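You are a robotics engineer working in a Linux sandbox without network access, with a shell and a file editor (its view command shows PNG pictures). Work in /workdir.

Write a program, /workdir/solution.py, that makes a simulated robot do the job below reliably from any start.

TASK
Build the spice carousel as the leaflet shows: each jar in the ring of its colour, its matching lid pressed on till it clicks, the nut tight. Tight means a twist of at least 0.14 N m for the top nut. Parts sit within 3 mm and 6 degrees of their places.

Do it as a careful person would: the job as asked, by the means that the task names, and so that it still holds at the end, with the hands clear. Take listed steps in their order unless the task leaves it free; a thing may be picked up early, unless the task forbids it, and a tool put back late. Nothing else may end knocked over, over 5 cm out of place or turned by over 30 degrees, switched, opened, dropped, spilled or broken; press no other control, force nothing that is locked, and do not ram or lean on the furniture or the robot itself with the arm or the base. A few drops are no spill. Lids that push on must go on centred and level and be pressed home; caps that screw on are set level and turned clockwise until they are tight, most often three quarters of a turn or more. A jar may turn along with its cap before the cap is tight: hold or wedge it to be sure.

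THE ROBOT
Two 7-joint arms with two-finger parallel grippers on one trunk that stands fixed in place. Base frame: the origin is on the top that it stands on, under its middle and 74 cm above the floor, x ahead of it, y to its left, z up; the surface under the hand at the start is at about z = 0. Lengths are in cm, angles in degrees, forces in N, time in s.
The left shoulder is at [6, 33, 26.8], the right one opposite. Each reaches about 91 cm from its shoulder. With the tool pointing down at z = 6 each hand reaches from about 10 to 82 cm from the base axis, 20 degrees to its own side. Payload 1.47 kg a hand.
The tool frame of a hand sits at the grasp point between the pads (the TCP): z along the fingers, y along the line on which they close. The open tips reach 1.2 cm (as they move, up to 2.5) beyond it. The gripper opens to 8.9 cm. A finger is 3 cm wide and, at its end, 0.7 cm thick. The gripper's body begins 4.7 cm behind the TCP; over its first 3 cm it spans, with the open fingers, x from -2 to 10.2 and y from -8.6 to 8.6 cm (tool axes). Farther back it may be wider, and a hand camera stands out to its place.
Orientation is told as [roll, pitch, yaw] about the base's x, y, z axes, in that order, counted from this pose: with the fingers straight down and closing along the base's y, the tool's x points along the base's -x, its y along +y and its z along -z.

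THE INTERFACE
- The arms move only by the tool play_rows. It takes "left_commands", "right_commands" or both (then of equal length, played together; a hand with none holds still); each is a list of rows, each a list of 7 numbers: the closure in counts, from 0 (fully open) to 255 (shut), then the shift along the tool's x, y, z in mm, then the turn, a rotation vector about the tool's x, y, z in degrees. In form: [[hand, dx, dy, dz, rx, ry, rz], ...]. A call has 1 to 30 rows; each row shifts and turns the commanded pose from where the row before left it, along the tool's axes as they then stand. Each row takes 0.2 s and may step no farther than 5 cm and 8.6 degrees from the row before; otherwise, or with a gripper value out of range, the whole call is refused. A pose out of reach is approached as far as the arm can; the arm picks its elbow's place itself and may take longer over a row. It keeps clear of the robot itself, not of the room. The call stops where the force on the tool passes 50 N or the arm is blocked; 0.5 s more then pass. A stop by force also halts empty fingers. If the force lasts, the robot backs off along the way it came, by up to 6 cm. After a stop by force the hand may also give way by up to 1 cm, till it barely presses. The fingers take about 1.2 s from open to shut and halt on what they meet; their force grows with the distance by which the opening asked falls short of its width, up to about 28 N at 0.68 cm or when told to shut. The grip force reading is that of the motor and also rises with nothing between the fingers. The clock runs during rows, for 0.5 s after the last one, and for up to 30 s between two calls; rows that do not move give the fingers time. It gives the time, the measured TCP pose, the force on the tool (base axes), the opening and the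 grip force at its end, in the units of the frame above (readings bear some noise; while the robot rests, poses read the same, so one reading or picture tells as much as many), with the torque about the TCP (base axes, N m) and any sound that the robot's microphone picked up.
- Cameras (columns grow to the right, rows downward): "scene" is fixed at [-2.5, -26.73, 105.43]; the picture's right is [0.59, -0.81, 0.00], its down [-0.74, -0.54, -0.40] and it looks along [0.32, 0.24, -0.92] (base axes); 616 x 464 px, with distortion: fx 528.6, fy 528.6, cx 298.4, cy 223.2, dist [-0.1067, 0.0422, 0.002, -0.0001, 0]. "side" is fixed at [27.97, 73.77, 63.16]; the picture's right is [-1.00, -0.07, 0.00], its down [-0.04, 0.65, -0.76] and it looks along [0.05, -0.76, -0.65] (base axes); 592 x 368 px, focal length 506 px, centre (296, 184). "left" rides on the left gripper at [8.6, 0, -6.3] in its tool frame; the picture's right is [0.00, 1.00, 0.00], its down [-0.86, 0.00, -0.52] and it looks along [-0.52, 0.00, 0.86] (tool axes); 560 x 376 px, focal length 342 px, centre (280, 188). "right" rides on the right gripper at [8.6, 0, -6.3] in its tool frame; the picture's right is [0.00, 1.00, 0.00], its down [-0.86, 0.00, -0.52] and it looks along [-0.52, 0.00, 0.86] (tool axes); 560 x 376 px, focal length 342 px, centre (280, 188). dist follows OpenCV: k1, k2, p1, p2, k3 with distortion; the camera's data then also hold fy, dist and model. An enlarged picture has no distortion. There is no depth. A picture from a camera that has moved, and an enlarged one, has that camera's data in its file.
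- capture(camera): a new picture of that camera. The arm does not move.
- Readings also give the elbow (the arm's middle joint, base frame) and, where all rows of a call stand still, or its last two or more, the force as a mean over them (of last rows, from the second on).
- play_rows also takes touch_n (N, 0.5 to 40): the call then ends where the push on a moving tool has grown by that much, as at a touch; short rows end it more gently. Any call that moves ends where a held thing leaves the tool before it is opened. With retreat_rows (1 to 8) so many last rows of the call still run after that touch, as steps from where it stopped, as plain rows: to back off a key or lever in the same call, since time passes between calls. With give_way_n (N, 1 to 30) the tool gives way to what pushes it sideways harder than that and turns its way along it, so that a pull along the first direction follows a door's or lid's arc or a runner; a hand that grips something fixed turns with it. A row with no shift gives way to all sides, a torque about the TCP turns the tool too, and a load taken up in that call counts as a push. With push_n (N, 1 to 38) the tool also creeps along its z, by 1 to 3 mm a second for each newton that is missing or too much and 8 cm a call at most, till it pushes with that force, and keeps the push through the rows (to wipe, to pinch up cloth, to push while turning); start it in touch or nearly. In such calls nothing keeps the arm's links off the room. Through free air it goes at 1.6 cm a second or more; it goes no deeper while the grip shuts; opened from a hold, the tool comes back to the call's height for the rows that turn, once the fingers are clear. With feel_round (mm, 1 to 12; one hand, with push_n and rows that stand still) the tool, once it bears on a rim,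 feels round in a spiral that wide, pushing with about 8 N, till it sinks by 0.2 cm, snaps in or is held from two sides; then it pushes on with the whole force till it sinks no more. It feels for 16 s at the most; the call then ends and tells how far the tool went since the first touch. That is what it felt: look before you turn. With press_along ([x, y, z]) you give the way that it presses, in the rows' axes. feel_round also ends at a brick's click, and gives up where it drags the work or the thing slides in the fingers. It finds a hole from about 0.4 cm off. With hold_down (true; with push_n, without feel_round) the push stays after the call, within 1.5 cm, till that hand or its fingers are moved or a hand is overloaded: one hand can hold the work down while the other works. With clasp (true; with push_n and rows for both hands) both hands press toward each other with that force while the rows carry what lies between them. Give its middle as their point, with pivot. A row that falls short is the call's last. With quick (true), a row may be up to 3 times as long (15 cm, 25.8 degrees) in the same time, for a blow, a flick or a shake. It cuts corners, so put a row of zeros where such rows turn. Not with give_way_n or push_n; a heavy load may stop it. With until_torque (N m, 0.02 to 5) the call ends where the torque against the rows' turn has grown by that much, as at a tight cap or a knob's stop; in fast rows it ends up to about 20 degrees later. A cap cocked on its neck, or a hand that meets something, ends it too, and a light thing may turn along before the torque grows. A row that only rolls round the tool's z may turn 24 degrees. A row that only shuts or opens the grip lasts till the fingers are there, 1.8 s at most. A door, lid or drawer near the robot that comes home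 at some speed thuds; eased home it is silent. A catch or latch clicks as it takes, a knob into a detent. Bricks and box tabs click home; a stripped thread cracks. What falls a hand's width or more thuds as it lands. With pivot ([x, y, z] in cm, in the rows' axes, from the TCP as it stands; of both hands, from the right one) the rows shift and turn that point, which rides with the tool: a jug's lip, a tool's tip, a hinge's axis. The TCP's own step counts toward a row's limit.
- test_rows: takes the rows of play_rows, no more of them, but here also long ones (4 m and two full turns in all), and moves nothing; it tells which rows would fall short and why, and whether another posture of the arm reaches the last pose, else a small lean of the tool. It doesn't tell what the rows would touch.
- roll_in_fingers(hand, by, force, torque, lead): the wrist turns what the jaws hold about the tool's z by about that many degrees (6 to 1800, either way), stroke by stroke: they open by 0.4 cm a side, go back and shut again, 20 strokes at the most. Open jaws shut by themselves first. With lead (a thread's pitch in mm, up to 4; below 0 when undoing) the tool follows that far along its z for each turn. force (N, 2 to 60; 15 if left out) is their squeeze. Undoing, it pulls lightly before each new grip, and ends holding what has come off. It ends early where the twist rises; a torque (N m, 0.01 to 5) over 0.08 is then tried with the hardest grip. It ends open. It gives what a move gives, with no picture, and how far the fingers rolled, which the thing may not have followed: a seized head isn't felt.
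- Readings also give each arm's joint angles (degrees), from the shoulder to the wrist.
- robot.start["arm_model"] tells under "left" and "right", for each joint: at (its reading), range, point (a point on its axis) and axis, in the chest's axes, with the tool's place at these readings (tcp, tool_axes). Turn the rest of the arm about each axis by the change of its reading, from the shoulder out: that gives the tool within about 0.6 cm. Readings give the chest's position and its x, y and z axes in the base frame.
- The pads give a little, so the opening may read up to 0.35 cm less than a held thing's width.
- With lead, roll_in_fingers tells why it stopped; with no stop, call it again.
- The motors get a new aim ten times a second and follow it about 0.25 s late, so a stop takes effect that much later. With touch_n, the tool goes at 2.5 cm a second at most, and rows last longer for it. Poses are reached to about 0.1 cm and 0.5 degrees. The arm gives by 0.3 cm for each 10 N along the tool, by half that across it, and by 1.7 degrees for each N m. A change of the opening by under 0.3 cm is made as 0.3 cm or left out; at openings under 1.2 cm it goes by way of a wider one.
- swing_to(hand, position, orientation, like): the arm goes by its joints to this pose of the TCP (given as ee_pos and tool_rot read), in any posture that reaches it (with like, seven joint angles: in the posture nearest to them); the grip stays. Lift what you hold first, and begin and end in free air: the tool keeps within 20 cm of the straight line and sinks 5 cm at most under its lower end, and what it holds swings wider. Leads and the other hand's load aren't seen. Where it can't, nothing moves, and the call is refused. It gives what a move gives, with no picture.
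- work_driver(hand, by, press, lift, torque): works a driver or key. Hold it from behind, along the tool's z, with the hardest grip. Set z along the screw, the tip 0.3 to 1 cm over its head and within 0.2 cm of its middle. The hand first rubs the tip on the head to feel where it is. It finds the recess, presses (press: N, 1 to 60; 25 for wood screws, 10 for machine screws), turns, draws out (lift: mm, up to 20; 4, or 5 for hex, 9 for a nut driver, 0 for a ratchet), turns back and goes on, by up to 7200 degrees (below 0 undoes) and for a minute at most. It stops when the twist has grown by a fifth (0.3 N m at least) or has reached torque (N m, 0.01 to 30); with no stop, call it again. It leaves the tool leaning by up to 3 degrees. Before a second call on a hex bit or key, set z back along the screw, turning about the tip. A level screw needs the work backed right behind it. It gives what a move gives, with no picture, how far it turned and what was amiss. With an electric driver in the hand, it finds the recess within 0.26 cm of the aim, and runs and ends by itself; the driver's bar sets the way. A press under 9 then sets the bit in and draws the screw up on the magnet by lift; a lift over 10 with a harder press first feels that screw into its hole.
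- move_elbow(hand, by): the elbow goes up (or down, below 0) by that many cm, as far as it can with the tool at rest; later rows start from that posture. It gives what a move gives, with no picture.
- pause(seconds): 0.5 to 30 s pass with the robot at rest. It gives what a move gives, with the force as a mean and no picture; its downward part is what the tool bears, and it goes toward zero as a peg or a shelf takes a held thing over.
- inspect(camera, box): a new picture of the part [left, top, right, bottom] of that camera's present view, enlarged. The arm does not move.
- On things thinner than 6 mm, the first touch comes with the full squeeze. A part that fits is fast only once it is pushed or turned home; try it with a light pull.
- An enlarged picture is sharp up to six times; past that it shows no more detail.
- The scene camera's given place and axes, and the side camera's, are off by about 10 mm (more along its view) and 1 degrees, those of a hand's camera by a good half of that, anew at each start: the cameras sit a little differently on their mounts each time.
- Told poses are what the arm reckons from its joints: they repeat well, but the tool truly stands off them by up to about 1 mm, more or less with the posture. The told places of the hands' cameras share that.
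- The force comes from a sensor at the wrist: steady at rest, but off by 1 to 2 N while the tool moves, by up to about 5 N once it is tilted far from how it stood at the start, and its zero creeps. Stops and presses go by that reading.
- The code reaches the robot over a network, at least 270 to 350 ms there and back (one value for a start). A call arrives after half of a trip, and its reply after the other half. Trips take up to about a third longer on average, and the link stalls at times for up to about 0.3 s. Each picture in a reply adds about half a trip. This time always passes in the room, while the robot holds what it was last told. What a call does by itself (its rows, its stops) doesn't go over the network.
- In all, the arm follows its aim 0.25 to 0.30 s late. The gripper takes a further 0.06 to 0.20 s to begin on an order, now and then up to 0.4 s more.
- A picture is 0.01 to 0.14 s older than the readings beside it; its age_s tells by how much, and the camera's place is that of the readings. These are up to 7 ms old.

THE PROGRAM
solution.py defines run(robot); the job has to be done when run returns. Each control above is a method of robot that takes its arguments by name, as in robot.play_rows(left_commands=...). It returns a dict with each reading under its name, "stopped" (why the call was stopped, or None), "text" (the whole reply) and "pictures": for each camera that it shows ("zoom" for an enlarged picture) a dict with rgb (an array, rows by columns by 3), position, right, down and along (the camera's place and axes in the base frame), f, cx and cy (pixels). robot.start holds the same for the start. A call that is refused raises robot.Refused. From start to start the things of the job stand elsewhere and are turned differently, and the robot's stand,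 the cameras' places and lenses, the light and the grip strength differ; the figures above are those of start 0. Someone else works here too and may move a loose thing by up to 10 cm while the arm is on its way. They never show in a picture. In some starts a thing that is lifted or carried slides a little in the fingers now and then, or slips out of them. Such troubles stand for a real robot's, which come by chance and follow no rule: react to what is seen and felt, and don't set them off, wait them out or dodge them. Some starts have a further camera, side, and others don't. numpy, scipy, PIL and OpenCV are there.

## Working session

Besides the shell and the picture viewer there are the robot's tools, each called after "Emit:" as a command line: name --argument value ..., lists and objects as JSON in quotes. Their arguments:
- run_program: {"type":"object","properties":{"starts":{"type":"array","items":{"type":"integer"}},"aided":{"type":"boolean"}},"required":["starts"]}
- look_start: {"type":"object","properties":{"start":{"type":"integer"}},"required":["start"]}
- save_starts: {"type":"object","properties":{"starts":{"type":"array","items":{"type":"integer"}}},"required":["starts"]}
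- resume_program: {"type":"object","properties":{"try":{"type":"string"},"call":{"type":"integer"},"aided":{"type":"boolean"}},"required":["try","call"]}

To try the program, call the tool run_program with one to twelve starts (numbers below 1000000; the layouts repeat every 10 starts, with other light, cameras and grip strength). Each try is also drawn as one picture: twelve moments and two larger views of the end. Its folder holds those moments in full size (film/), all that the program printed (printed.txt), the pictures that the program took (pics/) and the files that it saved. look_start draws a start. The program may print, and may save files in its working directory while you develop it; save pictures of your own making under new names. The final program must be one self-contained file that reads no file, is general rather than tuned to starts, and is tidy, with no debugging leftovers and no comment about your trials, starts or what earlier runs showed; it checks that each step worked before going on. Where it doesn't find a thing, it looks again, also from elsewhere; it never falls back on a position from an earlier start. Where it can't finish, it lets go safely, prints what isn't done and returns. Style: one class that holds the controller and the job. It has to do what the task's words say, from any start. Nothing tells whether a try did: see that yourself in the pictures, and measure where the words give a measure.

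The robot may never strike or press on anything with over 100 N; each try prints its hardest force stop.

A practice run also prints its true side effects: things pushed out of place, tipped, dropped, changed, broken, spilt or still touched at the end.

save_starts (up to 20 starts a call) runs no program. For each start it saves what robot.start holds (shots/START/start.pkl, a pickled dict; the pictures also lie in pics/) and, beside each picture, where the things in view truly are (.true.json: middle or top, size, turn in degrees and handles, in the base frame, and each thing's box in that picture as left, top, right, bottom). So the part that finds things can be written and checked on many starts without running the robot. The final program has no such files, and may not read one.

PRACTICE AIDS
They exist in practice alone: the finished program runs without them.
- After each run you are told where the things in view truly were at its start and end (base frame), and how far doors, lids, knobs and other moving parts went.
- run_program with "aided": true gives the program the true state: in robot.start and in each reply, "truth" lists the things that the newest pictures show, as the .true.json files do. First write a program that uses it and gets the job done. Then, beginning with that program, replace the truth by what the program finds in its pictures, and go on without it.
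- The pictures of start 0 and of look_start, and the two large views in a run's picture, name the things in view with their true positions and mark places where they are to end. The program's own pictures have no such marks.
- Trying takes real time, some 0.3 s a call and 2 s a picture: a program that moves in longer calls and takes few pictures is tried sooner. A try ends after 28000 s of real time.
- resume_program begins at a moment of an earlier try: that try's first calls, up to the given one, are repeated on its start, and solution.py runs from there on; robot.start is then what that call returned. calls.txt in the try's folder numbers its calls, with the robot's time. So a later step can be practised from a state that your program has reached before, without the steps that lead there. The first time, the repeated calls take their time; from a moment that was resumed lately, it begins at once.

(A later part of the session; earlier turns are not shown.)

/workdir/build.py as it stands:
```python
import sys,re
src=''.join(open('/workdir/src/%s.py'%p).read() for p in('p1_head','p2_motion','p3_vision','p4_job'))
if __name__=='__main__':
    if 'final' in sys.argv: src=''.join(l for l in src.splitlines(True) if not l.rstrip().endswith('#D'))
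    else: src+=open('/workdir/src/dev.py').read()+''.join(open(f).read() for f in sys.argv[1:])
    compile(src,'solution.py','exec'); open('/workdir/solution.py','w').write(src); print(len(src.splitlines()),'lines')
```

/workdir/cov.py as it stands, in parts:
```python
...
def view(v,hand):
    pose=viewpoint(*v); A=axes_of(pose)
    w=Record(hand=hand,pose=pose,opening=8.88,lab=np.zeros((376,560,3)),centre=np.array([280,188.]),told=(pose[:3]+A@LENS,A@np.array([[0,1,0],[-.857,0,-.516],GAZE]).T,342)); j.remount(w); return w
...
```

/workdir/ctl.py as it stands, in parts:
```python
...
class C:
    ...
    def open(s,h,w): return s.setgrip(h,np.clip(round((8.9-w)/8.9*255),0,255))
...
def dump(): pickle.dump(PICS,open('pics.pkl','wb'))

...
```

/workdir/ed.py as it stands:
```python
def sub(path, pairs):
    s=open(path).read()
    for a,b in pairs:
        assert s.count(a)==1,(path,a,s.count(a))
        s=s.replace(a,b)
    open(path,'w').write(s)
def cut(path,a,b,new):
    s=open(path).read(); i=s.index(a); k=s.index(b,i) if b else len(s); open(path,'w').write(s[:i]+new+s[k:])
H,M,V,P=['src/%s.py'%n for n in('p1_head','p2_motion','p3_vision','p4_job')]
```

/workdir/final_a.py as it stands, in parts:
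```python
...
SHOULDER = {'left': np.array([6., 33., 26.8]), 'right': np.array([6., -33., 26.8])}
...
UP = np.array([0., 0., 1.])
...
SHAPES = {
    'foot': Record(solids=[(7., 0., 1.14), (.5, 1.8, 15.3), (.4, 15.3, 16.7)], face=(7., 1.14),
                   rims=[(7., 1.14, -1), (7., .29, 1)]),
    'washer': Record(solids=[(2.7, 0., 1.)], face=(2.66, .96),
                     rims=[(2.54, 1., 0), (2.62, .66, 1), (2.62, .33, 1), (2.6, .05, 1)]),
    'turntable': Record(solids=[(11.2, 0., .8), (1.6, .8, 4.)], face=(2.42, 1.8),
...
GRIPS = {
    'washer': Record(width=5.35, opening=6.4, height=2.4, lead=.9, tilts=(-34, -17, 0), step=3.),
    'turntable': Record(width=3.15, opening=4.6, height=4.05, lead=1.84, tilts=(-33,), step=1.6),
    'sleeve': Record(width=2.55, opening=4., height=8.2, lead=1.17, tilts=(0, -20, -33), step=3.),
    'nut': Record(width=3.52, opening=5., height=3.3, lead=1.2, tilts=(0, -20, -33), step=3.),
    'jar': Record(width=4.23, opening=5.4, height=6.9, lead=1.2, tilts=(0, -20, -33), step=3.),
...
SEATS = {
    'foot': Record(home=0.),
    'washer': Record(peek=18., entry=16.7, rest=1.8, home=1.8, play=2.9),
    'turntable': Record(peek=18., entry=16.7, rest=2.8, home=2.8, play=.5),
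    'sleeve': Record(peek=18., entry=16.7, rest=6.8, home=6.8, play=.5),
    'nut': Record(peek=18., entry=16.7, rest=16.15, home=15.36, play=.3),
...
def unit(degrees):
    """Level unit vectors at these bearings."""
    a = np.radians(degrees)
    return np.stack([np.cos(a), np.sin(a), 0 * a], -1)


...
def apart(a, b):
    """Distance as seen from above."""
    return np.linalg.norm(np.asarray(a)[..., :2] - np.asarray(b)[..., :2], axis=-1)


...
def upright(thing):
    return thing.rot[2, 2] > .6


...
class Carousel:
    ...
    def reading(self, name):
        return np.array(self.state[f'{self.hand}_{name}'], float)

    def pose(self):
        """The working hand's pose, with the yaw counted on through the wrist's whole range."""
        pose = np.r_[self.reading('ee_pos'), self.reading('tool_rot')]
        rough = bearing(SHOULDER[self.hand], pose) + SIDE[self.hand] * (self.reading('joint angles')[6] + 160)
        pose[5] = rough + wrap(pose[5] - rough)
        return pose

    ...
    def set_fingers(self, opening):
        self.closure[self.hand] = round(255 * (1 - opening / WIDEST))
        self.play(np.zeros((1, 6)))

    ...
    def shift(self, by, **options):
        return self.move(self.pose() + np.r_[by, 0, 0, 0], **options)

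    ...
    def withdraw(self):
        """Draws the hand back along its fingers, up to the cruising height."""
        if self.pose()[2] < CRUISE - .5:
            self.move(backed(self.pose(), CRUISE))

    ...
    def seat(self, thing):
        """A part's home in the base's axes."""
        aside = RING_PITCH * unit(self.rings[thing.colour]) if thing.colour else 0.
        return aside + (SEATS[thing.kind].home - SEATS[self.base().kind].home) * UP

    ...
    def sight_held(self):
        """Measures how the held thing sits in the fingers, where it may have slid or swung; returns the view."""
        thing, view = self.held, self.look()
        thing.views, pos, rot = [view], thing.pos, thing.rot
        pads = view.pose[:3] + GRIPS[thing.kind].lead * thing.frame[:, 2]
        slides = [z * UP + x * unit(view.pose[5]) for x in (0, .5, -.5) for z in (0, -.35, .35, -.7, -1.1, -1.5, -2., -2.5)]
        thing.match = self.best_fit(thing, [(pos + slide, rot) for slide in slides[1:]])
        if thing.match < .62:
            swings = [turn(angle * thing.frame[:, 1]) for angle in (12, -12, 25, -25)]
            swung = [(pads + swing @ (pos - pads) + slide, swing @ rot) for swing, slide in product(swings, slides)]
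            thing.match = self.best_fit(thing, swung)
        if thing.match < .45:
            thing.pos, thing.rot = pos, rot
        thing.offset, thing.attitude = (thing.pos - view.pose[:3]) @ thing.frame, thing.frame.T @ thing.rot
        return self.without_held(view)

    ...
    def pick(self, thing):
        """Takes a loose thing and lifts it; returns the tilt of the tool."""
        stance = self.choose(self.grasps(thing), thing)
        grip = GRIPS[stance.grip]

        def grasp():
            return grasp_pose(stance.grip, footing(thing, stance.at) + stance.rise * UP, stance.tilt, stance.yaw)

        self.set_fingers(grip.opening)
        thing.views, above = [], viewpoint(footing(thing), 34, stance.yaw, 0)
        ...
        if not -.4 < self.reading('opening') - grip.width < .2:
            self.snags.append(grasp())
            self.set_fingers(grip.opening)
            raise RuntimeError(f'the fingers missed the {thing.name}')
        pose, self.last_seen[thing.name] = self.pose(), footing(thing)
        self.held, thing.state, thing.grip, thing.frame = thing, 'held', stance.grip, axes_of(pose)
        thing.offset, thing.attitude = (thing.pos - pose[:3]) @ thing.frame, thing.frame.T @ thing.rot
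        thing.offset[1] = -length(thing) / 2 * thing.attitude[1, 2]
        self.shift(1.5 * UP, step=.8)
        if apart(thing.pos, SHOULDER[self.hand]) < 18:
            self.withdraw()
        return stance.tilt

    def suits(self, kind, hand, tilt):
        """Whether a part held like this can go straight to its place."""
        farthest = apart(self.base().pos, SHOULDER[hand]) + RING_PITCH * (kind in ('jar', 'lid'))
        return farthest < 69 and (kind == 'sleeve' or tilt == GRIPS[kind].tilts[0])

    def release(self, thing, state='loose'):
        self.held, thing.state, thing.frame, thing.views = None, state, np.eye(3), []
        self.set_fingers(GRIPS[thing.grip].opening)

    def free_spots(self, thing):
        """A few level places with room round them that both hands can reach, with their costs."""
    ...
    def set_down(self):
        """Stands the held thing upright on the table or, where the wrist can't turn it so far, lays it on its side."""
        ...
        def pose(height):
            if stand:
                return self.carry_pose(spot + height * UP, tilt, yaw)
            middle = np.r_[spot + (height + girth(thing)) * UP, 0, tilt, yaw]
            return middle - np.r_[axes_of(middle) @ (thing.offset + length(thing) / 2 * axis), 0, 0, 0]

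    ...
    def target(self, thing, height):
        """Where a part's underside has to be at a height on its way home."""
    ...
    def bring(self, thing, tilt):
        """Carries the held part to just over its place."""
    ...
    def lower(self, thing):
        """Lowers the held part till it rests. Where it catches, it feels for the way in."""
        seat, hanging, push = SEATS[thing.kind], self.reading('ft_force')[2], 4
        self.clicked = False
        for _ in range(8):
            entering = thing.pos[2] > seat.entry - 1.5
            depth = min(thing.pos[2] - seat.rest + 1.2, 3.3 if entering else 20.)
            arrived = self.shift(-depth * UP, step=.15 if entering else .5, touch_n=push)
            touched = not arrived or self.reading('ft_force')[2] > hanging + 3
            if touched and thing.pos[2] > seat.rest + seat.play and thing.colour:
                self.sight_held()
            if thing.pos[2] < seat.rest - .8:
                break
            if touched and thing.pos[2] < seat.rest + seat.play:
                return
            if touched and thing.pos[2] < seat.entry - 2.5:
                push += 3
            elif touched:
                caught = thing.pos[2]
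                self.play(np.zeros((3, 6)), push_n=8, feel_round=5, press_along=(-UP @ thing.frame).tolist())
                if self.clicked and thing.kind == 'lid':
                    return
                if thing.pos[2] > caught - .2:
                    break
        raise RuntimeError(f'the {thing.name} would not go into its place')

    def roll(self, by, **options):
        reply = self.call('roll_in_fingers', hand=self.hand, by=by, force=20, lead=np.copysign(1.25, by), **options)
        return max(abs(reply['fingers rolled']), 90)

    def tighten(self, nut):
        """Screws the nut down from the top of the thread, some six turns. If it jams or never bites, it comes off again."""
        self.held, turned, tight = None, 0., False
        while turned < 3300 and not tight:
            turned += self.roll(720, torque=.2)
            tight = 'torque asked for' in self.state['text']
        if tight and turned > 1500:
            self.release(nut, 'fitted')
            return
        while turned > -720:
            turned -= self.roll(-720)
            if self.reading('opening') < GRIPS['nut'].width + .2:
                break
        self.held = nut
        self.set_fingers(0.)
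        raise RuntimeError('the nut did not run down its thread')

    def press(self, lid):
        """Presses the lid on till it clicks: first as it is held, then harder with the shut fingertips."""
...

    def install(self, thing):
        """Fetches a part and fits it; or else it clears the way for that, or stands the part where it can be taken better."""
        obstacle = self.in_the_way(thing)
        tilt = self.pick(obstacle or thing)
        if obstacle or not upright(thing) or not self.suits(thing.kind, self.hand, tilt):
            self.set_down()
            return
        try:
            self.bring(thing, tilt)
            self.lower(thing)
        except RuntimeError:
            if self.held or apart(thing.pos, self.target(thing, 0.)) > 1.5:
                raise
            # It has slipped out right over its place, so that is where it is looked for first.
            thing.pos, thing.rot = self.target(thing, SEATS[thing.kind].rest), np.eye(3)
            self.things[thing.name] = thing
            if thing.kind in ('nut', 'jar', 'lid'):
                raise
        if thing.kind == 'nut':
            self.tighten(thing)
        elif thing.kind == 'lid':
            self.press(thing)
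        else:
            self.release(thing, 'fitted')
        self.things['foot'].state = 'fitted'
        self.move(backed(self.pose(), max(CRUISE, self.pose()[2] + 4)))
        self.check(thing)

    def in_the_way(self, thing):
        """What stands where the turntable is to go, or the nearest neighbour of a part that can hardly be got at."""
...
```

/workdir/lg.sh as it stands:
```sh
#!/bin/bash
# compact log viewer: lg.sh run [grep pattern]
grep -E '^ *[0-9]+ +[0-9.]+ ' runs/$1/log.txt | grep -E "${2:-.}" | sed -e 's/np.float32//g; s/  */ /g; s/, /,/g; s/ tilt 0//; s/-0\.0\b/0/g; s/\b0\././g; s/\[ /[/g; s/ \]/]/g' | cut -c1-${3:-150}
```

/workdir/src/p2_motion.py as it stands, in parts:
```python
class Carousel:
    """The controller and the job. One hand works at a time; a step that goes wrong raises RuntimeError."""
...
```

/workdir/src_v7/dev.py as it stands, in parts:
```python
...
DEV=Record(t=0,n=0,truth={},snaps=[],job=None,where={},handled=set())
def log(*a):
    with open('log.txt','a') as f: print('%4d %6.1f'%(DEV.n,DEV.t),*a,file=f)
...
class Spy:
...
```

```bash
cd /workdir && cp -r src src_v8 && python3 - <<'E'
from ed import *
sub(P,[
("""        slides = [z * UP + x * unit(view.pose[5]) for x in (0, .5, -.5) for z in (0, -.35, .35, -.7, -1.1, -1.5, -2., -2.5)]
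""","""        # The nut's fluted outline tells little of its distance, so it is sought only straight up and down.
        asides = (0,) if thing.kind == 'nut' else (0, .5, -.5)
        slides = [z * UP + x * unit(view.pose[5]) for x in asides for z in (0, -.35, .35, -.7, -1.1, -1.5, -2., -2.5)]
"""),
('''"""Takes a loose thing and lifts it; returns the tilt of the tool."""''','''"""Takes hold of a loose thing; returns the tilt of the tool."""'''),
("""        self.shift(1.5 * UP, step=.8)
        if apart(thing.pos, SHOULDER[self.hand]) < 18:
            self.withdraw()
        return stance.tilt
""","""        return stance.tilt

    def lift(self):
        self.shift(1.5 * UP, step=.8)
        if apart(self.held.pos, SHOULDER[self.hand]) < 18:
            self.withdraw()

    def threaded(self):
        \"\"\"Whether the held part is the nut and has caught its thread, as a light pull tells.\"\"\"
        on_rod = self.held.kind == 'nut' and self.held.pos[2] > SEATS['nut'].home - 1
        return on_rod and not self.shift(1.2 * UP, step=.15, touch_n=5)
"""),
("""            if thing.pos[2] < seat.rest - .8:
                break
            if touched and thing.pos[2] < seat.rest + seat.play:
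                return
            if touched and thing.pos[2] < seat.entry - 2.5:
                push += 3
            elif touched:
                caught = thing.pos[2]
""","""            level = thing.pos[2]
            if level < seat.rest - .8:
                break
            if touched and (level < seat.rest + seat.play or self.threaded()):
                return
            if touched and level < seat.entry - 2.5:
                push += 3
            elif touched:
"""),
("if thing.pos[2] > caught - .2:","if thing.pos[2] > level - .2:"),
("""        while turned > -720:
            turned -= self.roll(-720)
            if self.reading('opening') < GRIPS['nut'].width + .2:
                break
        self.held = nut
        self.set_fingers(0.)
        raise RuntimeError('the nut did not run down its thread')
""","""        while turned > -720:
            turned -= self.roll(-720)
            if 'come off' in self.state['text']:
                self.held = nut
                self.set_fingers(0.)
                raise RuntimeError('the nut did not run down its thread')
        self.release(nut)
        raise RuntimeError('the nut would neither tighten nor come off')
"""),
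])
cut(P,"    def install(self, thing):","        if thing.kind == 'nut':\n            self.tighten",'''    def deliver(self, thing, tilt):
        """Takes the held part to its place. If it slips out right over that, it is looked for there first."""
        try:
            self.bring(thing, tilt)
            self.lower(thing)
        except RuntimeError:
            if self.held or apart(thing.pos, self.target(thing, 0.)) > 1.5:
                raise
            thing.pos, thing.rot = self.target(thing, SEATS[thing.kind].rest), np.eye(3)
            self.things[thing.name] = thing
            if thing.kind in ('nut', 'jar', 'lid'):
                raise

    def install(self, thing):
        """Fetches a part and fits it; or else it clears the way for that, or stands the part where it can be taken better."""
        obstacle = self.in_the_way(thing)
        tilt = self.pick(obstacle or thing)
        if not self.threaded():
            self.lift()
            if obstacle or not upright(thing) or not self.suits(thing.kind, self.hand, tilt):
                self.set_down()
                return
            self.deliver(thing, tilt)
''')
E
python3 build.py; cp final_a.py solution.py; sed -n 112,257p solution.py | grep -v '^$'
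```

```text
1531 lines
def ramp(value, zero, one):
    return np.clip((value - zero) / (one - zero), 0, 1)
def apart(a, b):
    """Distance as seen from above."""
    return np.linalg.norm(np.asarray(a)[..., :2] - np.asarray(b)[..., :2], axis=-1)
def bearing(origin, point):
    return np.degrees(np.arctan2(point[..., 1] - origin[1], point[..., 0] - origin[0]))
def axes_of(pose):
    return Rotation.from_euler('xyz', pose[..., 3:], degrees=True).as_matrix() @ np.diag([-1., 1., -1.])
def tip_depth(opening):
    """How far the fingertips reach beyond the TCP."""
    return np.sqrt(5.5 ** 2 - (opening / 2 - .9) ** 2) - 2.99
def gripper_points(opening):
    """Points all over the gripper, in the tool's axes."""
    half, tip = opening / 2, tip_depth(opening)
    boxes = [((-1.5, half, tip - 4), (1.5, half + .7, tip)), ((-.8, half, tip - 4.4), (.8, half + 1.4, tip - .5)),
             ((-1.3, half, tip - 6), (1.3, half + 3, tip - 4.4)), ((-1.3, half, -7.5), (1.3, half + 4.7, -4.2)),
             ((-2, 0, -9), (2, 5.3, -4.7)), ((-3.4, 0, -15), (3.4, 5.3, -9)), ((-5.3, 0, -12), (-2.5, 2.5, -8.3)),
             ((7.6, 0, -9.4), (11.2, 1.6, -5.7)), ((3.5, 0, -12), (8, 1.2, -8.5)),
             ((-3.5, 0, -28), (3.5, 3.5, -15))]
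    points = [p for low, high in boxes for p in product(*(np.linspace(a, b, int((b - a) / 1.6) + 2) for a, b in zip(low, high)))]
    return np.vstack([points, np.multiply(points, [1, -1, 1])])
def backed(pose, height):
    """A pose drawn back till the TCP is at a height: along the fingers, or more steeply where they lie flat."""
    along = axes_of(np.r_[pose[:4], np.clip(pose[4], -35, 35), pose[5]])[:, 2]
    return pose + np.r_[along * (height - pose[2]) / along[2], 0, 0, 0]
def grasp_pose(kind, pos, tilt, yaw):
    """The pose that holds a thing standing at pos. Beside a shoulder's stand, the fingers take less of it."""
    grip, sin, cos = GRIPS[kind], np.sin(np.radians(tilt)), np.cos(np.radians(tilt))
    height = max(grip.height, tip_depth(grip.width) * cos + 1.5 * abs(sin) + .1)
    shy = 1.4 * ramp(min(apart(pos, shoulder) for shoulder in SHOULDER.values()), 11., 9.8)
    return np.r_[pos + height * UP + (grip.lead + shy) * sin * unit(yaw), 0, tilt, yaw]
def upright(thing):
    return thing.rot[2, 2] > .6
def lying(thing):
    return abs(thing.rot[2, 2]) <= .6
def length(thing):
    return SHAPES[thing.kind].solids[-1][2]
def girth(thing):
    return SHAPES[thing.kind].solids[0][0]
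def footing(thing, at=None):
    """Where a thing stands or, if it lies on its side, the place under its axis at a distance from its underside."""
    if lying(thing):
        return thing.pos + (at or length(thing) / 2) * thing.rot[:, 2] - girth(thing) * UP
    return thing.pos if upright(thing) else thing.pos + length(thing) * thing.rot[:, 2]
def cylinders_of(thing):
    """A thing as upright cylinders (x, y, radius, bottom, top)."""
    if lying(thing):
        places = [footing(thing, at) for at in np.linspace(.2, .8, 5) * length(thing)]
        return [(x, y, girth(thing), z, z + 2 * girth(thing)) for x, y, z in places]
    x, y, z = footing(thing)
    return [(x, y, radius, z + bottom, z + top) for radius, bottom, top in SHAPES[thing.kind].solids]
def righting_tilt(axis):
    """The tilt of the tool that stands an axis upright, which is given in the tool's axes; None if there is none."""
    return np.degrees(np.arctan2(axis[0], -axis[2])) if abs(axis[1]) < .7 else None
def rightable(axis):
    tilt = righting_tilt(axis)
    return tilt is not None and -50 < tilt < 78
def viewpoint(target, distance, yaw, tilt):
    """The pose whose camera looks at a place on the table."""
    pose = np.array([*target[:2], 0., 0., tilt, yaw])
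    return pose - np.r_[axes_of(pose) @ (LENS + distance * GAZE), 0, 0, 0]
def project(view, points):
    q = (points - view.eye) @ view.axes
    return view.centre + view.f * q[..., :2] / np.maximum(q[..., 2:], .5)
def cast(view, pixel, height):
    """Where the ray through a pixel meets a level plane."""
    ray = view.axes @ np.r_[(pixel - view.centre) / view.f, 1.]
    return view.eye + ray * (height - view.eye[2]) / min(ray[2], -.01)
def sample(image, pixels):
    flat = pixels.reshape(-1, 2).astype(np.float32)
    values = cv2.remap(image, np.resize(flat, (len(flat) // 1000 + 1, 1000, 2)), None, cv2.INTER_LINEAR)
    return values.reshape((-1,) + image.shape[2:])[:len(flat)].reshape(pixels.shape[:-1] + image.shape[2:])
def hidden(points, eye, cylinders):
    """Which points the upright cylinders (x, y, radius, bottom, top) hide from the eye."""
    c = np.reshape(cylinders, (1, -1, 5))
    ray = (eye - points)[:, None]
    rise = np.where(abs(ray[..., 2]) < 1e-6, 1e-6, ray[..., 2])
    first, last = np.sort([(c[..., 3] + .1 - points[:, 2:]) / rise, (c[..., 4] - .1 - points[:, 2:]) / rise], 0).clip(0, 1)
    off = c[..., :2] - points[:, None, :2]
    t = ((off * ray[..., :2]).sum(-1) / ((ray[..., :2] ** 2).sum(-1) + 1e-9)).clip(first, last)
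    return ((last > first) & (apart(t[..., None] * ray, off) < c[..., 2] - .1)).any(1)
def hull(pos, rot, solid, margin):
    """Points that enclose a solid (radius, bottom, top) of a thing."""
    radius, bottom, top = solid
    circle = (radius + margin) * unit(np.arange(0, 360, 10))
    return pos + np.vstack([circle + (bottom - margin) * UP, circle + (top + margin) * UP]) @ rot.T
def saturation(lab):
    return np.hypot(lab[..., 1], lab[..., 2]) / (lab[..., 0] + 10)
def colour_gap(lab, colour):
    """How unlike a named colour Lab values are; below 1 is a match."""
    hue, depth, lightness = COLOURS[colour]
    if depth < .3:
        beyond = (lab[..., 0] - lightness) * (1 if colour == 'black' else -1)
        return np.hypot(np.maximum(saturation(lab) - depth, 0) / .3, np.maximum(beyond, 0) / 30)
    off = wrap(np.degrees(np.arctan2(lab[..., 2], lab[..., 1])) - hue)
    return np.hypot(off / 22, np.maximum(depth - saturation(lab), 0) / (.65 * depth))
class Carousel:
```

```bash
cd /workdir && sed -n 413,474p solution.py; sed -n 549,604p solution.py; sed -n 786,842p solution.py
```

```text
    def room(self, poses, points, pos, but):
        """For poses that differ in yaw alone, the least gap between points in the tool's axes and what stands round pos."""
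        world = poses[:, None, :3] + points @ axes_of(poses).transpose(0, 2, 1)
        height, low = world[0, :, 2], np.argsort(world[0, :, 2])[:200]
        # The leaflet leans back from just behind the farthest thing.
        gap = np.minimum(self.leaflet + .55 * height - world[..., 0], world[..., 1] - WALL).min(1)
        # A tray's rim is shunned but rules nothing out, since the map is rough and the fingers come down gently.
        rim = np.maximum(np.sign(self.inside(pos)) * self.inside(world[:, low]) - .35, height[low] - TRAY_RIM).min(1)
        gap = np.minimum(gap, np.maximum(rim, .2 + .03 * rim))
        rings = [(*t.pos[:2], 10.9, t.pos[2], t.pos[2] + 1.8) for t in self.things.values()
                 if t.kind == 'turntable' and t.state != 'held' and t.name not in but]
        spread = apart(world[0], pos)
        for x, y, radius, bottom, top in self.cylinders(but) + STANDS + rings:
            beyond = np.maximum(bottom - height, height - top)
            near = (beyond < 1.3) & (abs(spread - apart(pos, (x, y))) < radius + 1.3)
            beside = np.hypot(world[:, near, 0] - x, world[:, near, 1] - y) - radius
            gap = np.minimum(gap, np.maximum(beside, beyond[near]).min(1, initial=9.))
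        return gap

    def stances(self, hand, kind, pos, tilts, but, rises=(0.,)):
        """The ways for a hand to hold a thing standing at pos, with their costs. A rise is a grip so much higher up."""
        grip, shoulder, found = GRIPS[kind], SHOULDER[hand], []
        gripper, around = gripper_points(grip.opening), np.arange(20, 296, 5)
        swept = np.vstack([gripper - back * UP for back in (0, 2, 5, 9)])
        yaws = bearing(shoulder, pos) + SIDE[hand] * around
        for tilt, rise in product(tilts, rises):
            poses = np.array([grasp_pose(kind, pos + rise * UP, tilt, yaw) for yaw in yaws])
            room = self.room(poses, swept, pos, but)
            wrists = np.array([poses[:, :3] - back * axes_of(poses)[:, :, 2] for back in (25, 45)])
            wrist = np.linalg.norm(wrists[0] - shoulder, axis=1)
            cost = 3 * ramp(room, 1.2, .1) ** 2 + 4 * ramp(room, .4, .1) + abs(tilt) / 30 + 2 * rise
            cost += ramp(wrist, 24, 17) + 4 * ramp(wrist, 19.7, 17.5) + 2 * ramp(wrist, 55, 72)
            cost += 2 * ramp(-SIDE[hand] * pos[1], 0, 25)
            cost += 3 * ramp(apart(wrists, (0, 0)).min(0), 18, 11) + 4 * ramp(wrists[..., 0].min(0), 8, -2)
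            cost += 6 * ramp(apart(wrists, SHOULDER[OTHER[hand]]).min(0), 26, 18) + 9 * ramp(wrists[..., 1].min(0) - WALL, 12, 2)
            forearm = [wrists[0] + share * (shoulder - wrists[0]) for share in (0., .2, .4)]
            cost += 12 * ramp(wrists[0, :, 2], 23, 20) * ramp(apart(forearm, self.base().pos).min(0), 18, 11)
            cost += .5 * ramp(abs(around - 157), 100, 140) + ramp(apart(pos, shoulder), 17, 11) * abs(around - 180) / 30
            cost += abs(yaws - self.pose()[5]) / 500 if hand == self.hand else .6
            for snag in self.snags:
                cost += 3 * (apart(snag, pos) < 2) * (abs(snag[4] - tilt) < 5) * ramp(abs(wrap(yaws - snag[5], 180)), 50, 20)
            found += [Record(cost=cost[k], hand=hand, grip=kind, pos=pos, pose=poses[k], tilt=tilt, yaw=yaws[k], rise=rise)
                      for k in np.flatnonzero((room > .1) & (wrist > 16.5) & (wrist < 72))]
        return found

    def choose(self, stances, thing):
        """The best of the stances that the arm can reach; its hand becomes the working one."""
        if self.twisted():
            self.untwist()
        for tests in (6, 24):
            costs = np.array([stance.cost for stance in stances])
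            for _ in range(min(len(stances), tests)):
                best = stances[np.argmin(costs)]
                self.use(best.hand)
                away = backed(best.pose, CRUISE)
                over = np.r_[best.pose[:2], self.cruise(thing.kind), best.pose[3:]]
                if self.can_reach(over if self.held else away, best.pose, away):
                    return best
                alike = [(s.hand, s.tilt) == (best.hand, best.tilt) and apart(s.pos, best.pos) < 1 for s in stances]
                costs += np.multiply(alike, [1 + 50 * (abs(s.yaw - best.yaw) < 12) for s in stances])
            self.park()
        raise RuntimeError(f'there is no room or reach for the {thing.name}')
    def detect(self, view, kind, middle=(27., -5.), reach=(29., 60.), floor=FLOOR):
        """Places where the view shows the top of a thing of this kind, the likeliest first."""
        radius, top = SHAPES[kind].face
        plan = self.flatten(view, floor + top, middle, np.add(reach, radius + RING_PITCH * (kind == 'turntable')))
        score = self.around(plan.edges, radius, 2, .15 if kind in ('turntable', 'foot', 'nut') else .08)
        score /= np.maximum(self.around(plan.valid, radius), .75)
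        if kind == 'turntable':
            rings = np.maximum(score - .3, 0)
            pattern = self.around(rings + 0j, RING_PITCH, 8, .15) + 1j * self.around(-1j * rings, RING_PITCH, 8, .15)
            score = np.tanh(abs(pattern) * 12)
        elif kind in ('washer', 'sleeve'):
            score = np.sqrt(score.clip(0) * self.around(plan.edges, .58, 2).clip(0))
        elif kind == 'nut':
            score *= 1.3  # Its fluted edge is only roughly round.
        peaks = (score == maximum_filter(score, 21)) & (score > .35) & (plan.valid > 0)
        bearings, found = np.arange(0, 360, 10), []
        spokes = unit(bearings)[:, :2] / GRID
        for i, j in np.argwhere(peaks[1:-1, 1:-1]) + 1:
            cell = np.array([k + (a - c) / (2 * (a - 2 * b + c) - 1e-9)
                             for k, (a, b, c) in ((j, score[i, j - 1:j + 2]), (i, score[i - 1:i + 2, j]))])
            face = np.median(sample(plan.lab, cell + .76 * radius * spokes), axis=0)
            core = sample(plan.lab, cell + .3 * spokes)[:, 0].mean()
            busy = sample(abs(plan.edges), cell + np.array([.25, .4, .55])[:, None, None] * radius * spokes).mean()
            grey, pierced = ramp(saturation(face), .45, .3), ramp(face[0] - core, 3, 12)
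            hollow = ramp(np.median(sample(plan.lab, cell + .92 * radius * spokes)[:, 0]) - face[0], 5, 12)
            likeness = {'foot': grey * ramp(face[0], 65, 50), 'nut': grey * ramp(face[0], 50, 35), 'turntable': 1.,
                        'washer': grey * pierced, 'sleeve': (1 - grey) * pierced, 'lid': max(ramp(busy, .65, .3), .7 * hollow),
                        'jar': grey * ramp(face[0], 30, 45) * (.6 + .4 * ramp(busy, .15, .35))}[kind]
            holes = -sample(plan.lab, cell + HOLE_PITCH * spokes)[:, 0] @ np.exp(6j * np.radians(bearings))
            yaw = -np.angle(pattern[i, j], deg=True) / 8 if kind == 'turntable' else np.angle(holes, deg=True) / 6
            pos = np.r_[plan.low + GRID * cell, floor]
            if score[i, j] * likeness > .35 and (abs(pos[:2] - middle[:2]) < reach).all():
                found.append(Record(kind=kind, view=view, pos=pos, pixel=project(view, pos + top * UP),
                                    score=score[i, j] * likeness, rot=turn(yaw * UP)))
        return sorted(found, key=lambda f: -f.score)

    def detect_fallen(self, view, kind, middle, reach):
        """Things of this kind, lying on their sides, that pairs of parallel edges in the view may belong to."""
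        radius, top = SHAPES[kind].solids[0][0], SHAPES[kind].solids[-1][2]
        plan = self.flatten(view, FLOOR + radius, middle, reach)
        cells = np.stack(np.meshgrid(*map(np.arange, plan.valid.shape[::-1])), -1)
        slope = (plan.low + GRID * cells - view.eye[:2]) / (view.eye[2] - radius)
        offsets, headings, scores = np.stack(np.meshgrid(*[np.arange(-30, 31) * GRID] * 2), -1), np.arange(0, 180, 6), []
        for heading in headings:
            along, across = unit(heading + np.array([0, 90]))[:, :2]
            line = np.exp(-(offsets @ across / .15) ** 2) * (abs(offsets @ along) < .37 * top)
            lines = cv2.filter2D(-(plan.edges * np.exp(-2j * np.radians(heading))).real.astype(np.float32), -1, line / line.sum())
            half = radius / GRID * np.hypot(1, slope @ across)[..., None] * across
            scores.append(np.minimum(sample(lines, cells + half), sample(lines, cells - half)))
        score, found = np.max(scores, 0), []
        for i, j in np.argwhere((score == maximum_filter(score, 21)) & (score > .4)):
            rot = turn(90 * unit(headings[np.argmax([s[i, j] for s in scores])] + 90))
            pos = np.r_[plan.low + GRID * cells[i, j], radius]
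            pos += self.floor(pos) * UP - top / 2 * rot[:, 2]
            found.append(Record(kind=kind, view=view, pos=pos, rot=rot, score=score[i, j]))
        return found
    def explained(self, thing):
        """Whether a find is the robot's stand, or lies where another thing is known to be."""
        taken = [c for c in STANDS + self.cylinders(but=(thing.name,)) if c[3] < cylinders_of(thing)[-1][4]]
        return any(apart(footing(thing), c) < c[2] + girth(thing) - 1. for c in taken)

    def take_stock(self, found, least_match=0.):
        """Names the things still missing among the finds of several views."""
        groups = [g for g in self.gather(found, .9) if len(g.views) > 1]
        for kind in KINDS:
            names = [f'{colour} {kind}' for colour in COLOURS] if kind in ('jar', 'lid') else [kind]
            wanted = [k for k, name in enumerate(names) if name not in self.things]
            choice = []
            for group in groups if wanted else ():
                if group.kind == kind and not self.explained(group) and all(apart(group.pos, g.pos) > 3.5 for g in choice):
                    self.fit([group], (.7, .5, .4, .3, .19, .12, .1))
                    if kind == 'lid' and least_match:
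                        self.upturn(group)
                    group.match = np.mean(self.matches(group))
                    if group.match >= least_match:
                        choice.append(group)
            if not choice:
                continue
            gaps = np.array([self.colour_gaps(g, g.views)[wanted] if len(names) > 1 else [0.] for g in choice])
            cost = gaps.clip(0, 2) - np.array([np.log(g.score) + 4 * g.match for g in choice])[:, None]
            for i, j in zip(*linear_sum_assignment(cost)):
                if gaps[i, j] < (1.4 if kind == 'jar' else 1.):
                    thing = choice[i]
                    thing.name, thing.colour = names[wanted[j]], list(COLOURS)[wanted[j]] if len(names) > 1 else None
                    self.things[thing.name] = thing

    def upturn(self, lid):
        """Takes a lid to be upside down if the inner edge of its rim shows; tells whether it does."""
        probe = Record(**{**vars(lid), 'pos': lid.pos + length(lid) * UP, 'rot': turn([180, 0, 0])})
        self.fit([probe])
        if np.mean(self.matches(probe)) > .68:
            lid.pos, lid.rot = probe.pos, probe.rot
        return not upright(lid)

    def take_fallen(self, name, views, place):
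        """Looks for a part that lies on its side. A jar's top is its white end."""
        kind, colour = name.split()[-1], name.split()[0] if ' ' in name else None
        finds = sorted((f for view in views for f in self.detect_fallen(view, kind, place, 18)), key=lambda f: -f.score)
        guesses, fits = [guess for guess in map(self.new_thing, finds) if not self.explained(guess)], []
        for guess, flip, slide in product(guesses[:10], (0, 180), (-1.6, -.8, 0., .8, 1.6)):
            thing = Record(**{**vars(guess), 'name': name, 'colour': colour, 'views': views, 'rot': turn(flip * UP) @ guess.rot})
            thing.pos = guess.pos + length(thing) / 2 * (guess.rot[:, 2] - thing.rot[:, 2]) + slide * thing.rot[:, 2]
            self.fit([thing])
            thing.score = min(self.matches(thing))
            if kind == 'jar' and thing.score > .4:
                cap = self.tint(thing, 1.86 * unit(np.arange(0, 360, 10)) + 7.5 * UP, views)
                thing.score -= .2 * (cap is None or min(colour_gap(cap, 'white'), 1))
            if colour and thing.score > .4:
                thing.score -= self.colour_gaps(thing, views)[list(COLOURS).index(colour)] > 1.3
            fits.append(thing)
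        best = max(fits, key=lambda fit: fit.score, default=None)
        if best and best.score > (.42 if kind == 'jar' else .6):
            self.things[name] = best
```

```bash
cd /workdir && cat > src/fault.py <<'E'

class Fault(Carousel):
    once=False
    def next_part(self,tries):
        n=Carousel.next_part(self,tries)
        return n if n in SHAPES else None
    def survey(self):
        Carousel.survey(self); p=self.things['foot'].pos
        self.mode=int(np.argmin([apart(p,q) for q in((36.2,-11.8),(41.4,-14.3),(37.8,-8.6),(32.2,-10.3))])); log('TEST mode',self.mode)
    def sight_held(self):
        v=Carousel.sight_held(self); t=self.held
        if t.kind=='nut' and self.mode in(0,3):
            t.offset=t.offset+([.45,0,-.57] if self.mode==0 else [0,0,-.6]); t.pos=v.pose[:3]+t.frame@t.offset
        return v
    def tighten(self,nut):
        if self.mode==1 and not self.once:
            self.once=True; self.release(nut); raise RuntimeError('TEST let go on the rod')
        Carousel.tighten(self,nut)
    def roll(self,by,**o):
        r=Carousel.roll(self,by,**o)
        if self.mode==2 and not self.once:
            self.once=True; self.state=dict(self.state,text='torque asked for')
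        return r
def run(robot):
    DEV.job=Fault(Spy(robot))
    try: DEV.job.run()
    except Exception: print(traceback.format_exc()[-900:])
    pickle.dump(DEV.snaps,open('snaps.pkl','wb'))
E
python3 build.py src/fault.py
```

```text
1559 lines
```

Emit:
run_program --starts '[9092,11094,2085,4087]' --aided true

```text
start 9092: the program ran to its end; ended at 468 s after 200 calls; force stops 0; side effects: none; picture: runs/033_start9092/film.png
truly, at the start (base frame, cm): carousel foot middle [36.2, -11.8, 8.4], turned 98.0 degrees; thrust washer middle [18.3, -32.5, 0.9], turned -96.0 degrees; spice turntable middle [32.9, -42.3, 2.4], turned -96.0 degrees; bamboo sleeve middle [17.0, -40.6, 4.6], turned -96.0 degrees; cayenne jar middle [36.4, 7.1, 4.4], turned -90.0 degrees; mace jar middle [28.8, 14.7, 4.4], turned -90.0 degrees; turmeric jar middle [42.8, 0.3, 4.0], turned 64.0 degrees; thyme jar middle [12.8, 9.2, 4.0], turned 36.0 degrees; poppy jar middle [28.8, 7.1, 4.4], turned -90.0 degrees; sumac jar middle [44.0, 14.7, 4.4], turned -90.0 degrees; nigella jar middle [21.4, 10.6, 4.4], turned -19.0 degrees; sesame jar middle [37.1, 13.6, 4.4], turned 125.0 degrees; top nut middle [16.2, -48.0, 2.2], turned -96.0 degrees; red jar lid middle [28.8, 22.3, 1.2], turned -90.0 degrees; orange jar lid middle [44.0, 29.9, 1.2], turned -90.0 degrees; yellow jar lid middle [35.3, 22.9, 1.2], turned -157.0 degrees
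truly, at the end (base frame, cm): carousel foot middle [36.2, -11.8, 8.4], turned 98.0 degrees; thrust washer middle [36.1, -11.8, 2.3], turned -95.0 degrees; spice turntable middle [36.1, -11.8, 4.8], turned -111.0 degrees; bamboo sleeve middle [36.1, -11.7, 11.0], turned -101.0 degrees; cayenne jar middle [36.4, 7.1, 4.4], turned -90.0 degrees; mace jar middle [28.8, 14.7, 4.4], turned -90.0 degrees; turmeric jar middle [42.8, 0.3, 4.0], turned 64.0 degrees; thyme jar middle [12.8, 9.2, 4.0], turned 36.0 degrees; poppy jar middle [28.8, 7.1, 4.4], turned -90.0 degrees; sumac jar middle [44.0, 14.7, 4.4], turned -90.0 degrees; nigella jar middle [21.4, 10.6, 4.4], turned -19.0 degrees; sesame jar middle [37.1, 13.6, 4.4], turned 125.0 degrees; top nut middle [35.0, -51.8, 2.1], turned 158.0 degrees; red jar lid middle [28.8, 22.3, 1.2], turned -90.0 degrees; orange jar lid middle [44.0, 29.9, 1.2], turned -90.0 degrees; yellow jar lid middle [35.3, 22.9, 1.2], turned -157.0 degrees
Trying again, as the hand met something on its way down.
Not clear yet, as the hand met something on its way down.
Not clear yet, as the hand met something on its way down.
Not clear yet, as the hand met something on its way down.
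Not clear yet, as the hand met something on its way down.
Giving up, as the hand met something on its way down.
Not clear yet, as the hand met something on its way down.
Not clear yet, as the hand met something on its way down.
Not clear yet, as the hand met something on its way down.
Not clear yet, as the hand met something on its way down.
Not done: nut, red jar, orange jar, yellow jar, green jar, blue jar, purple jar, black jar, white jar, red lid, orange lid, yellow lid, green lid, blue lid, purple lid, black lid, white lid.

start 11094: the program ran to its end; ended at 1046 s after 430 calls; force stops 0; side effects: none; picture: runs/033_start11094/film.png
truly, at the start (base frame, cm): carousel foot middle [41.4, -14.3, 8.4], turned 84.0 degrees; thrust washer middle [23.2, -33.9, 0.9], turned -67.0 degrees; spice turntable middle [40.0, -37.5, 2.4], turned -88.0 degrees; bamboo sleeve middle [16.0, -34.3, 4.2], turned 135.0 degrees; cayenne jar middle [41.4, 7.1, 4.4], turned -90.0 degrees; mace jar middle [31.7, 0.6, 4.0], turned 3.0 degrees; turmeric jar middle [49.0, 7.1, 4.4], turned -90.0 degrees; thyme jar middle [10.8, 4.8, 4.0], turned 125.0 degrees; poppy jar middle [35.4, 11.0, 4.4], turned -173.0 degrees; sumac jar middle [49.0, 14.7, 4.4], turned -90.0 degrees; nigella jar middle [11.0, 12.6, 4.0], turned 39.0 degrees; sesame jar middle [41.4, 14.7, 4.4], turned -90.0 degrees; top nut middle [24.2, -45.5, 2.2], turned -88.0 degrees; red jar lid middle [33.8, 22.3, 1.2], turned -90.0 degrees; orange jar lid middle [49.0, 29.9, 1.2], turned -90.0 degrees; yellow jar lid middle [41.4, 22.3, 1.2], turned -90.0 degrees
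truly, at the end (base frame, cm): carousel foot middle [46.1, -13.6, 8.4], turned 84.0 degrees; thrust washer middle [46.1, -13.6, 2.3], turned -26.0 degrees; spice turntable middle [46.1, -13.6, 4.9], turned -169.0 degrees; bamboo sleeve middle [46.1, -13.5, 11.1], turned 115.0 degrees; cayenne jar middle [41.4, 7.1, 4.4], turned -90.0 degrees; mace jar middle [31.7, 0.6, 4.0], turned 3.0 degrees; turmeric jar middle [49.0, 7.1, 4.4], turned -90.0 degrees; thyme jar middle [10.8, 4.8, 4.0], turned 125.0 degrees; poppy jar middle [35.4, 11.0, 4.4], turned -173.0 degrees; sumac jar middle [49.0, 14.7, 4.4], turned -90.0 degrees; nigella jar middle [11.0, 12.6, 4.0], turned 39.0 degrees; sesame jar middle [41.4, 14.7, 4.4], turned -90.0 degrees; top nut middle [46.1, -13.6, 17.1], turned -109.0 degrees; red jar lid middle [33.8, 22.3, 1.2], turned -90.0 degrees; orange jar lid middle [49.0, 29.9, 1.2], turned -90.0 degrees; yellow jar lid middle [41.4, 22.3, 1.2], turned -90.0 degrees
Trying again, as the turntable would not go into its place.
Trying again, as the turntable would not go into its place.
Trying again, as the turntable would not go into its place.
Trying again, as the sleeve would not go into its place.
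Trying again, as the sleeve would not go into its place.
Trying again, as TEST let go on the rod.
Not done: red jar, orange jar, yellow jar, green jar, blue jar, purple jar, black jar, white jar, red lid, orange lid, yellow lid, green lid, blue lid, purple lid, black lid, white lid.

start 2085: the program ran to its end; ended at 641 s after 191 calls; force stops 0; side effects: none; picture: runs/033_start2085/film.png
truly, at the start (base frame, cm): carousel foot middle [37.8, -8.6, 8.4], turned 170.0 degrees; thrust washer middle [22.5, -32.9, 0.9], turned -92.0 degrees; spice turntable middle [37.8, -41.8, 2.4], turned -92.0 degrees; bamboo sleeve middle [21.7, -39.6, 4.6], turned -81.0 degrees; cayenne jar middle [41.4, 7.1, 4.4], turned -90.0 degrees; mace jar middle [33.0, 15.8, 4.4], turned -155.0 degrees; turmeric jar middle [49.1, 5.5, 4.4], turned -87.0 degrees; thyme jar middle [25.9, 6.4, 4.4], turned 1.0 degrees; poppy jar middle [32.2, 7.6, 4.4], turned 178.0 degrees; sumac jar middle [48.8, 12.0, 4.4], turned -26.0 degrees; nigella jar middle [17.7, 17.7, 4.0], turned -95.0 degrees; sesame jar middle [41.4, 14.7, 4.4], turned -90.0 degrees; top nut middle [21.5, -48.6, 2.2], turned -92.0 degrees; red jar lid middle [33.8, 22.3, 1.2], turned -90.0 degrees; orange jar lid middle [49.0, 29.9, 1.2], turned -90.0 degrees; yellow jar lid middle [42.4, 22.2, 1.2], turned 125.0 degrees
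truly, at the end (base frame, cm): carousel foot middle [37.6, -8.5, 8.4], turned 171.0 degrees; thrust washer middle [37.6, -8.6, 2.3], turned -89.0 degrees; spice turntable middle [37.7, -8.6, 4.8], turned -94.0 degrees; bamboo sleeve middle [37.7, -8.5, 11.0], turned -78.0 degrees; cayenne jar middle [41.4, 7.1, 4.4], turned -90.0 degrees; mace jar middle [33.0, 15.8, 4.4], turned -155.0 degrees; turmeric jar middle [49.1, 5.5, 4.4], turned -87.0 degrees; thyme jar middle [25.9, 6.4, 4.4], turned 1.0 degrees; poppy jar middle [32.2, 7.6, 4.4], turned 178.0 degrees; sumac jar middle [48.8, 12.0, 4.4], turned -26.0 degrees; nigella jar middle [17.7, 17.7, 4.0], turned -95.0 degrees; sesame jar middle [41.4, 14.7, 4.4], turned -90.0 degrees; top nut middle [37.6, -8.5, 17.1], turned -105.0 degrees; red jar lid middle [33.8, 22.3, 1.2], turned -90.0 degrees; orange jar lid middle [49.0, 29.9, 1.2], turned -90.0 degrees; yellow jar lid middle [42.4, 22.2, 1.2], turned 125.0 degrees
Trying again, as the nut did not run down its thread.
Not done: red jar, orange jar, yellow jar, green jar, blue jar, purple jar, black jar, white jar, red lid, orange lid, yellow lid, green lid, blue lid, purple lid, black lid, white lid.

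start 4087: the program ran to its end; ended at 628 s after 243 calls; force stops 0; side effects: none; picture: runs/033_start4087/film.png
truly, at the start (base frame, cm): carousel foot middle [32.2, -10.3, 8.4], turned 124.0 degrees; thrust washer middle [25.2, -33.5, 0.9], turned 77.0 degrees; spice turntable middle [41.4, -38.0, 2.4], turned -90.0 degrees; bamboo sleeve middle [14.7, -28.1, 4.2], turned 140.0 degrees; cayenne jar middle [41.4, 7.1, 4.4], turned -90.0 degrees; mace jar middle [33.8, 14.7, 4.4], turned -90.0 degrees; turmeric jar middle [49.0, 7.1, 4.4], turned -90.0 degrees; thyme jar middle [25.9, 22.3, 4.4], turned 47.0 degrees; poppy jar middle [34.5, 5.6, 4.4], turned -152.0 degrees; sumac jar middle [49.0, 14.7, 4.4], turned -90.0 degrees; nigella jar middle [12.1, 5.3, 4.0], turned 57.0 degrees; sesame jar middle [41.4, 14.7, 4.4], turned -90.0 degrees; top nut middle [25.4, -45.5, 2.2], turned -90.0 degrees; red jar lid middle [33.8, 22.3, 1.2], turned -90.0 degrees; orange jar lid middle [49.0, 29.9, 1.2], turned -90.0 degrees; yellow jar lid middle [41.4, 22.3, 1.2], turned -90.0 degrees
truly, at the end (base frame, cm): carousel foot middle [32.2, -10.3, 8.4], turned 124.0 degrees; spice turntable middle [32.2, -10.3, 4.8], turned -91.0 degrees; bamboo sleeve middle [32.2, -10.3, 11.0], turned 140.0 degrees; cayenne jar middle [41.4, 7.1, 4.4], turned -90.0 degrees; mace jar middle [33.8, 14.7, 4.4], turned -90.0 degrees; turmeric jar middle [49.0, 7.1, 4.4], turned -90.0 degrees; thyme jar middle [25.9, 22.3, 4.4], turned 47.0 degrees; poppy jar middle [34.5, 5.6, 4.4], turned -152.0 degrees; sumac jar middle [49.0, 14.7, 4.4], turned -90.0 degrees; nigella jar middle [12.1, 5.3, 4.0], turned 57.0 degrees; sesame jar middle [41.4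, 14.7, 4.4], turned -90.0 degrees; top nut middle [32.2, -10.3, 17.1], turned 63.0 degrees; red jar lid middle [33.8, 22.3, 1.2], turned -90.0 degrees; orange jar lid middle [49.0, 29.9, 1.2], turned -90.0 degrees; yellow jar lid middle [41.4, 22.3, 1.2], turned -90.0 degrees; green jar lid middle [26.2, 29.9, 1.2], turned -90.0 degrees
Trying again, as the hand met something on its way down.
Trying again, as the hand met something on its way down.
Not done: red jar, orange jar, yellow jar, green jar, blue jar, purple jar, black jar, white jar, red lid, orange lid, yellow lid, green lid, blue lid, purple lid, black lid, white lid.
```

```bash
cd /workdir && cp final_a.py solution.py; for r in $(ls runs | grep ^033); do echo == $r; ./lg.sh $r 'TEST mode'; ./lg.sh $r . 130 | sed -n '/PICK nut/,$p' | grep -vE 'sight|held nut|carousel turn|strokes' | cut -c1-125; done
```

```text
== 033_start11094
 34 62.1 TEST mode 1
 378 788.9 PICK nut right nut None 0 -180 rise .0 cost .3 [24.06 -45.56 .49]
 388 810.3 BRING nut 0 -179 [46.12 -13.6 16.15]
 395 822.8 lower True [46.24 -13.63 16.29] [-.9 -3.2 1.1]
 396 824.3 TROUBLE TEST let go on the rod
 412 843.9 PICK nut right nut None 0 -194 rise .0 cost .0 [46.24 -13.63 16.29]
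 425 1039.5 nut 2250.0 [46.1 -13.58 19.15 .7 .2 -212.3]
== 033_start2085
 32 50.9 TEST mode 2
 121 244.2 PICK nut right nut None 0 -190 rise .0 cost .5 [21.43 -48.52 .44]
 131 264.6 BRING nut 0 -192 [37.72 -8.52 16.15]
 138 278.8 lower True [37.68 -8.52 16.12] [.7 .1 .7]
 139 331.8 nut 720.0 [37.74 -8.59 19.24 . 1.8 -193.4]
 141 386.5 TROUBLE the nut did not run down its thread
 144 389.8 spot [17.5 -1. .] 1 -35 cost 10.3
 166 426.9 PICK nut right nut None 0 -185 rise .0 cost .2 [17.48 -1.1 .]
 176 448.5 BRING nut 0 -182 [37.77 -8.57 16.15]
 183 460.7 lower True [37.68 -8.51 16.15] [1.5 2.5 -.3]
 186 633.0 nut 2140.0 [37.6 -8.54 18.47 -1.5 . -176.4]
== 033_start4087
 32 51.4 TEST mode 3
 138 279.7 PICK nut right nut None 0 -178 rise .0 cost .4 [25.27 -45.41 .44]
 148 300.7 BRING nut 0 -179 [32.14 -10.28 16.15]
 153 310.3 TROUBLE the hand met something on its way down
 154 310.3 spot [31. -31. .4] 1 -180 cost 11.3
 176 345.9 PICK nut right nut None 0 -180 rise .0 cost .0 [30.98 -31.01 .4]
 186 367.1 BRING nut 0 -129 [32.14 -10.23 16.15]
 191 376.2 TROUBLE the hand met something on its way down
 192 376.2 spot [31. -31. .4] 0 -130 cost 11.3
 214 411.3 PICK nut right nut None 0 -180 rise .0 cost .0 [31.05 -30.95 .4]
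 224 430.6 BRING nut 0 -79 [32.12 -10.24 16.15]
 231 443.8 lower True [32.17 -10.29 17.35] [-.6 -.8 -6.4]
 233 456.6 >> ['the right tool went since the first touch: [-.05,-.04,-.45]','stopped in row 3 (right hand): it sank and bear
 233 456.6 feel [32.07 -10.33 16.86]
 234 458.1 lower True [32.07 -10.33 16.86] [-3.1 -.2 -5.4]
 238 620.6 nut 2111.0 [32.14 -10.33 18.99 -1.9 -.2 -195.2]
== 033_start9092
 32 52.4 TEST mode 0
 123 254.6 PICK nut right nut None 0 -201 rise .0 cost 3.2 [16.32 -48.23 .55]
 133 275.4 BRING nut 0 -200 [36.35 -11.93 16.15]
 138 285.6 TROUBLE the hand met something on its way down
 139 285.6 spot [16. -8.5 .] 2 -122 cost 10.6
 143 300.7 TROUBLE2 the hand met something on its way down
 146 307.1 spot [19. -2.5 .] 4 -118 cost 10.5
 150 324.3 TROUBLE2 the hand met something on its way down
 153 330.8 spot [31. -35.5 .4] 7 -121 cost 11.7
 157 343.9 TROUBLE2 the hand met something on its way down
 160 347.9 spot [38.5 -37. .4] 10 -122 cost 11.9
 164 360.9 TROUBLE2 the hand met something on its way down
 167 364.9 spot [23.5 -1. .] 20 -74 cost 12.4
 171 381.0 TROUBLE2 the hand met something on its way down
 174 387.3 spot [19. -14.5 .] 21 -30 cost 13.1
 178 402.9 TROUBLE2 the hand met something on its way down
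 181 409.1 spot [20.5 -8.5 .] 22 -36 cost 13.5
 185 424.6 TROUBLE2 the hand met something on its way down
 188 430.9 spot [41.5 -34. .4] 22 -122 cost 14.0
 192 444.7 TROUBLE2 the hand met something on its way down
```

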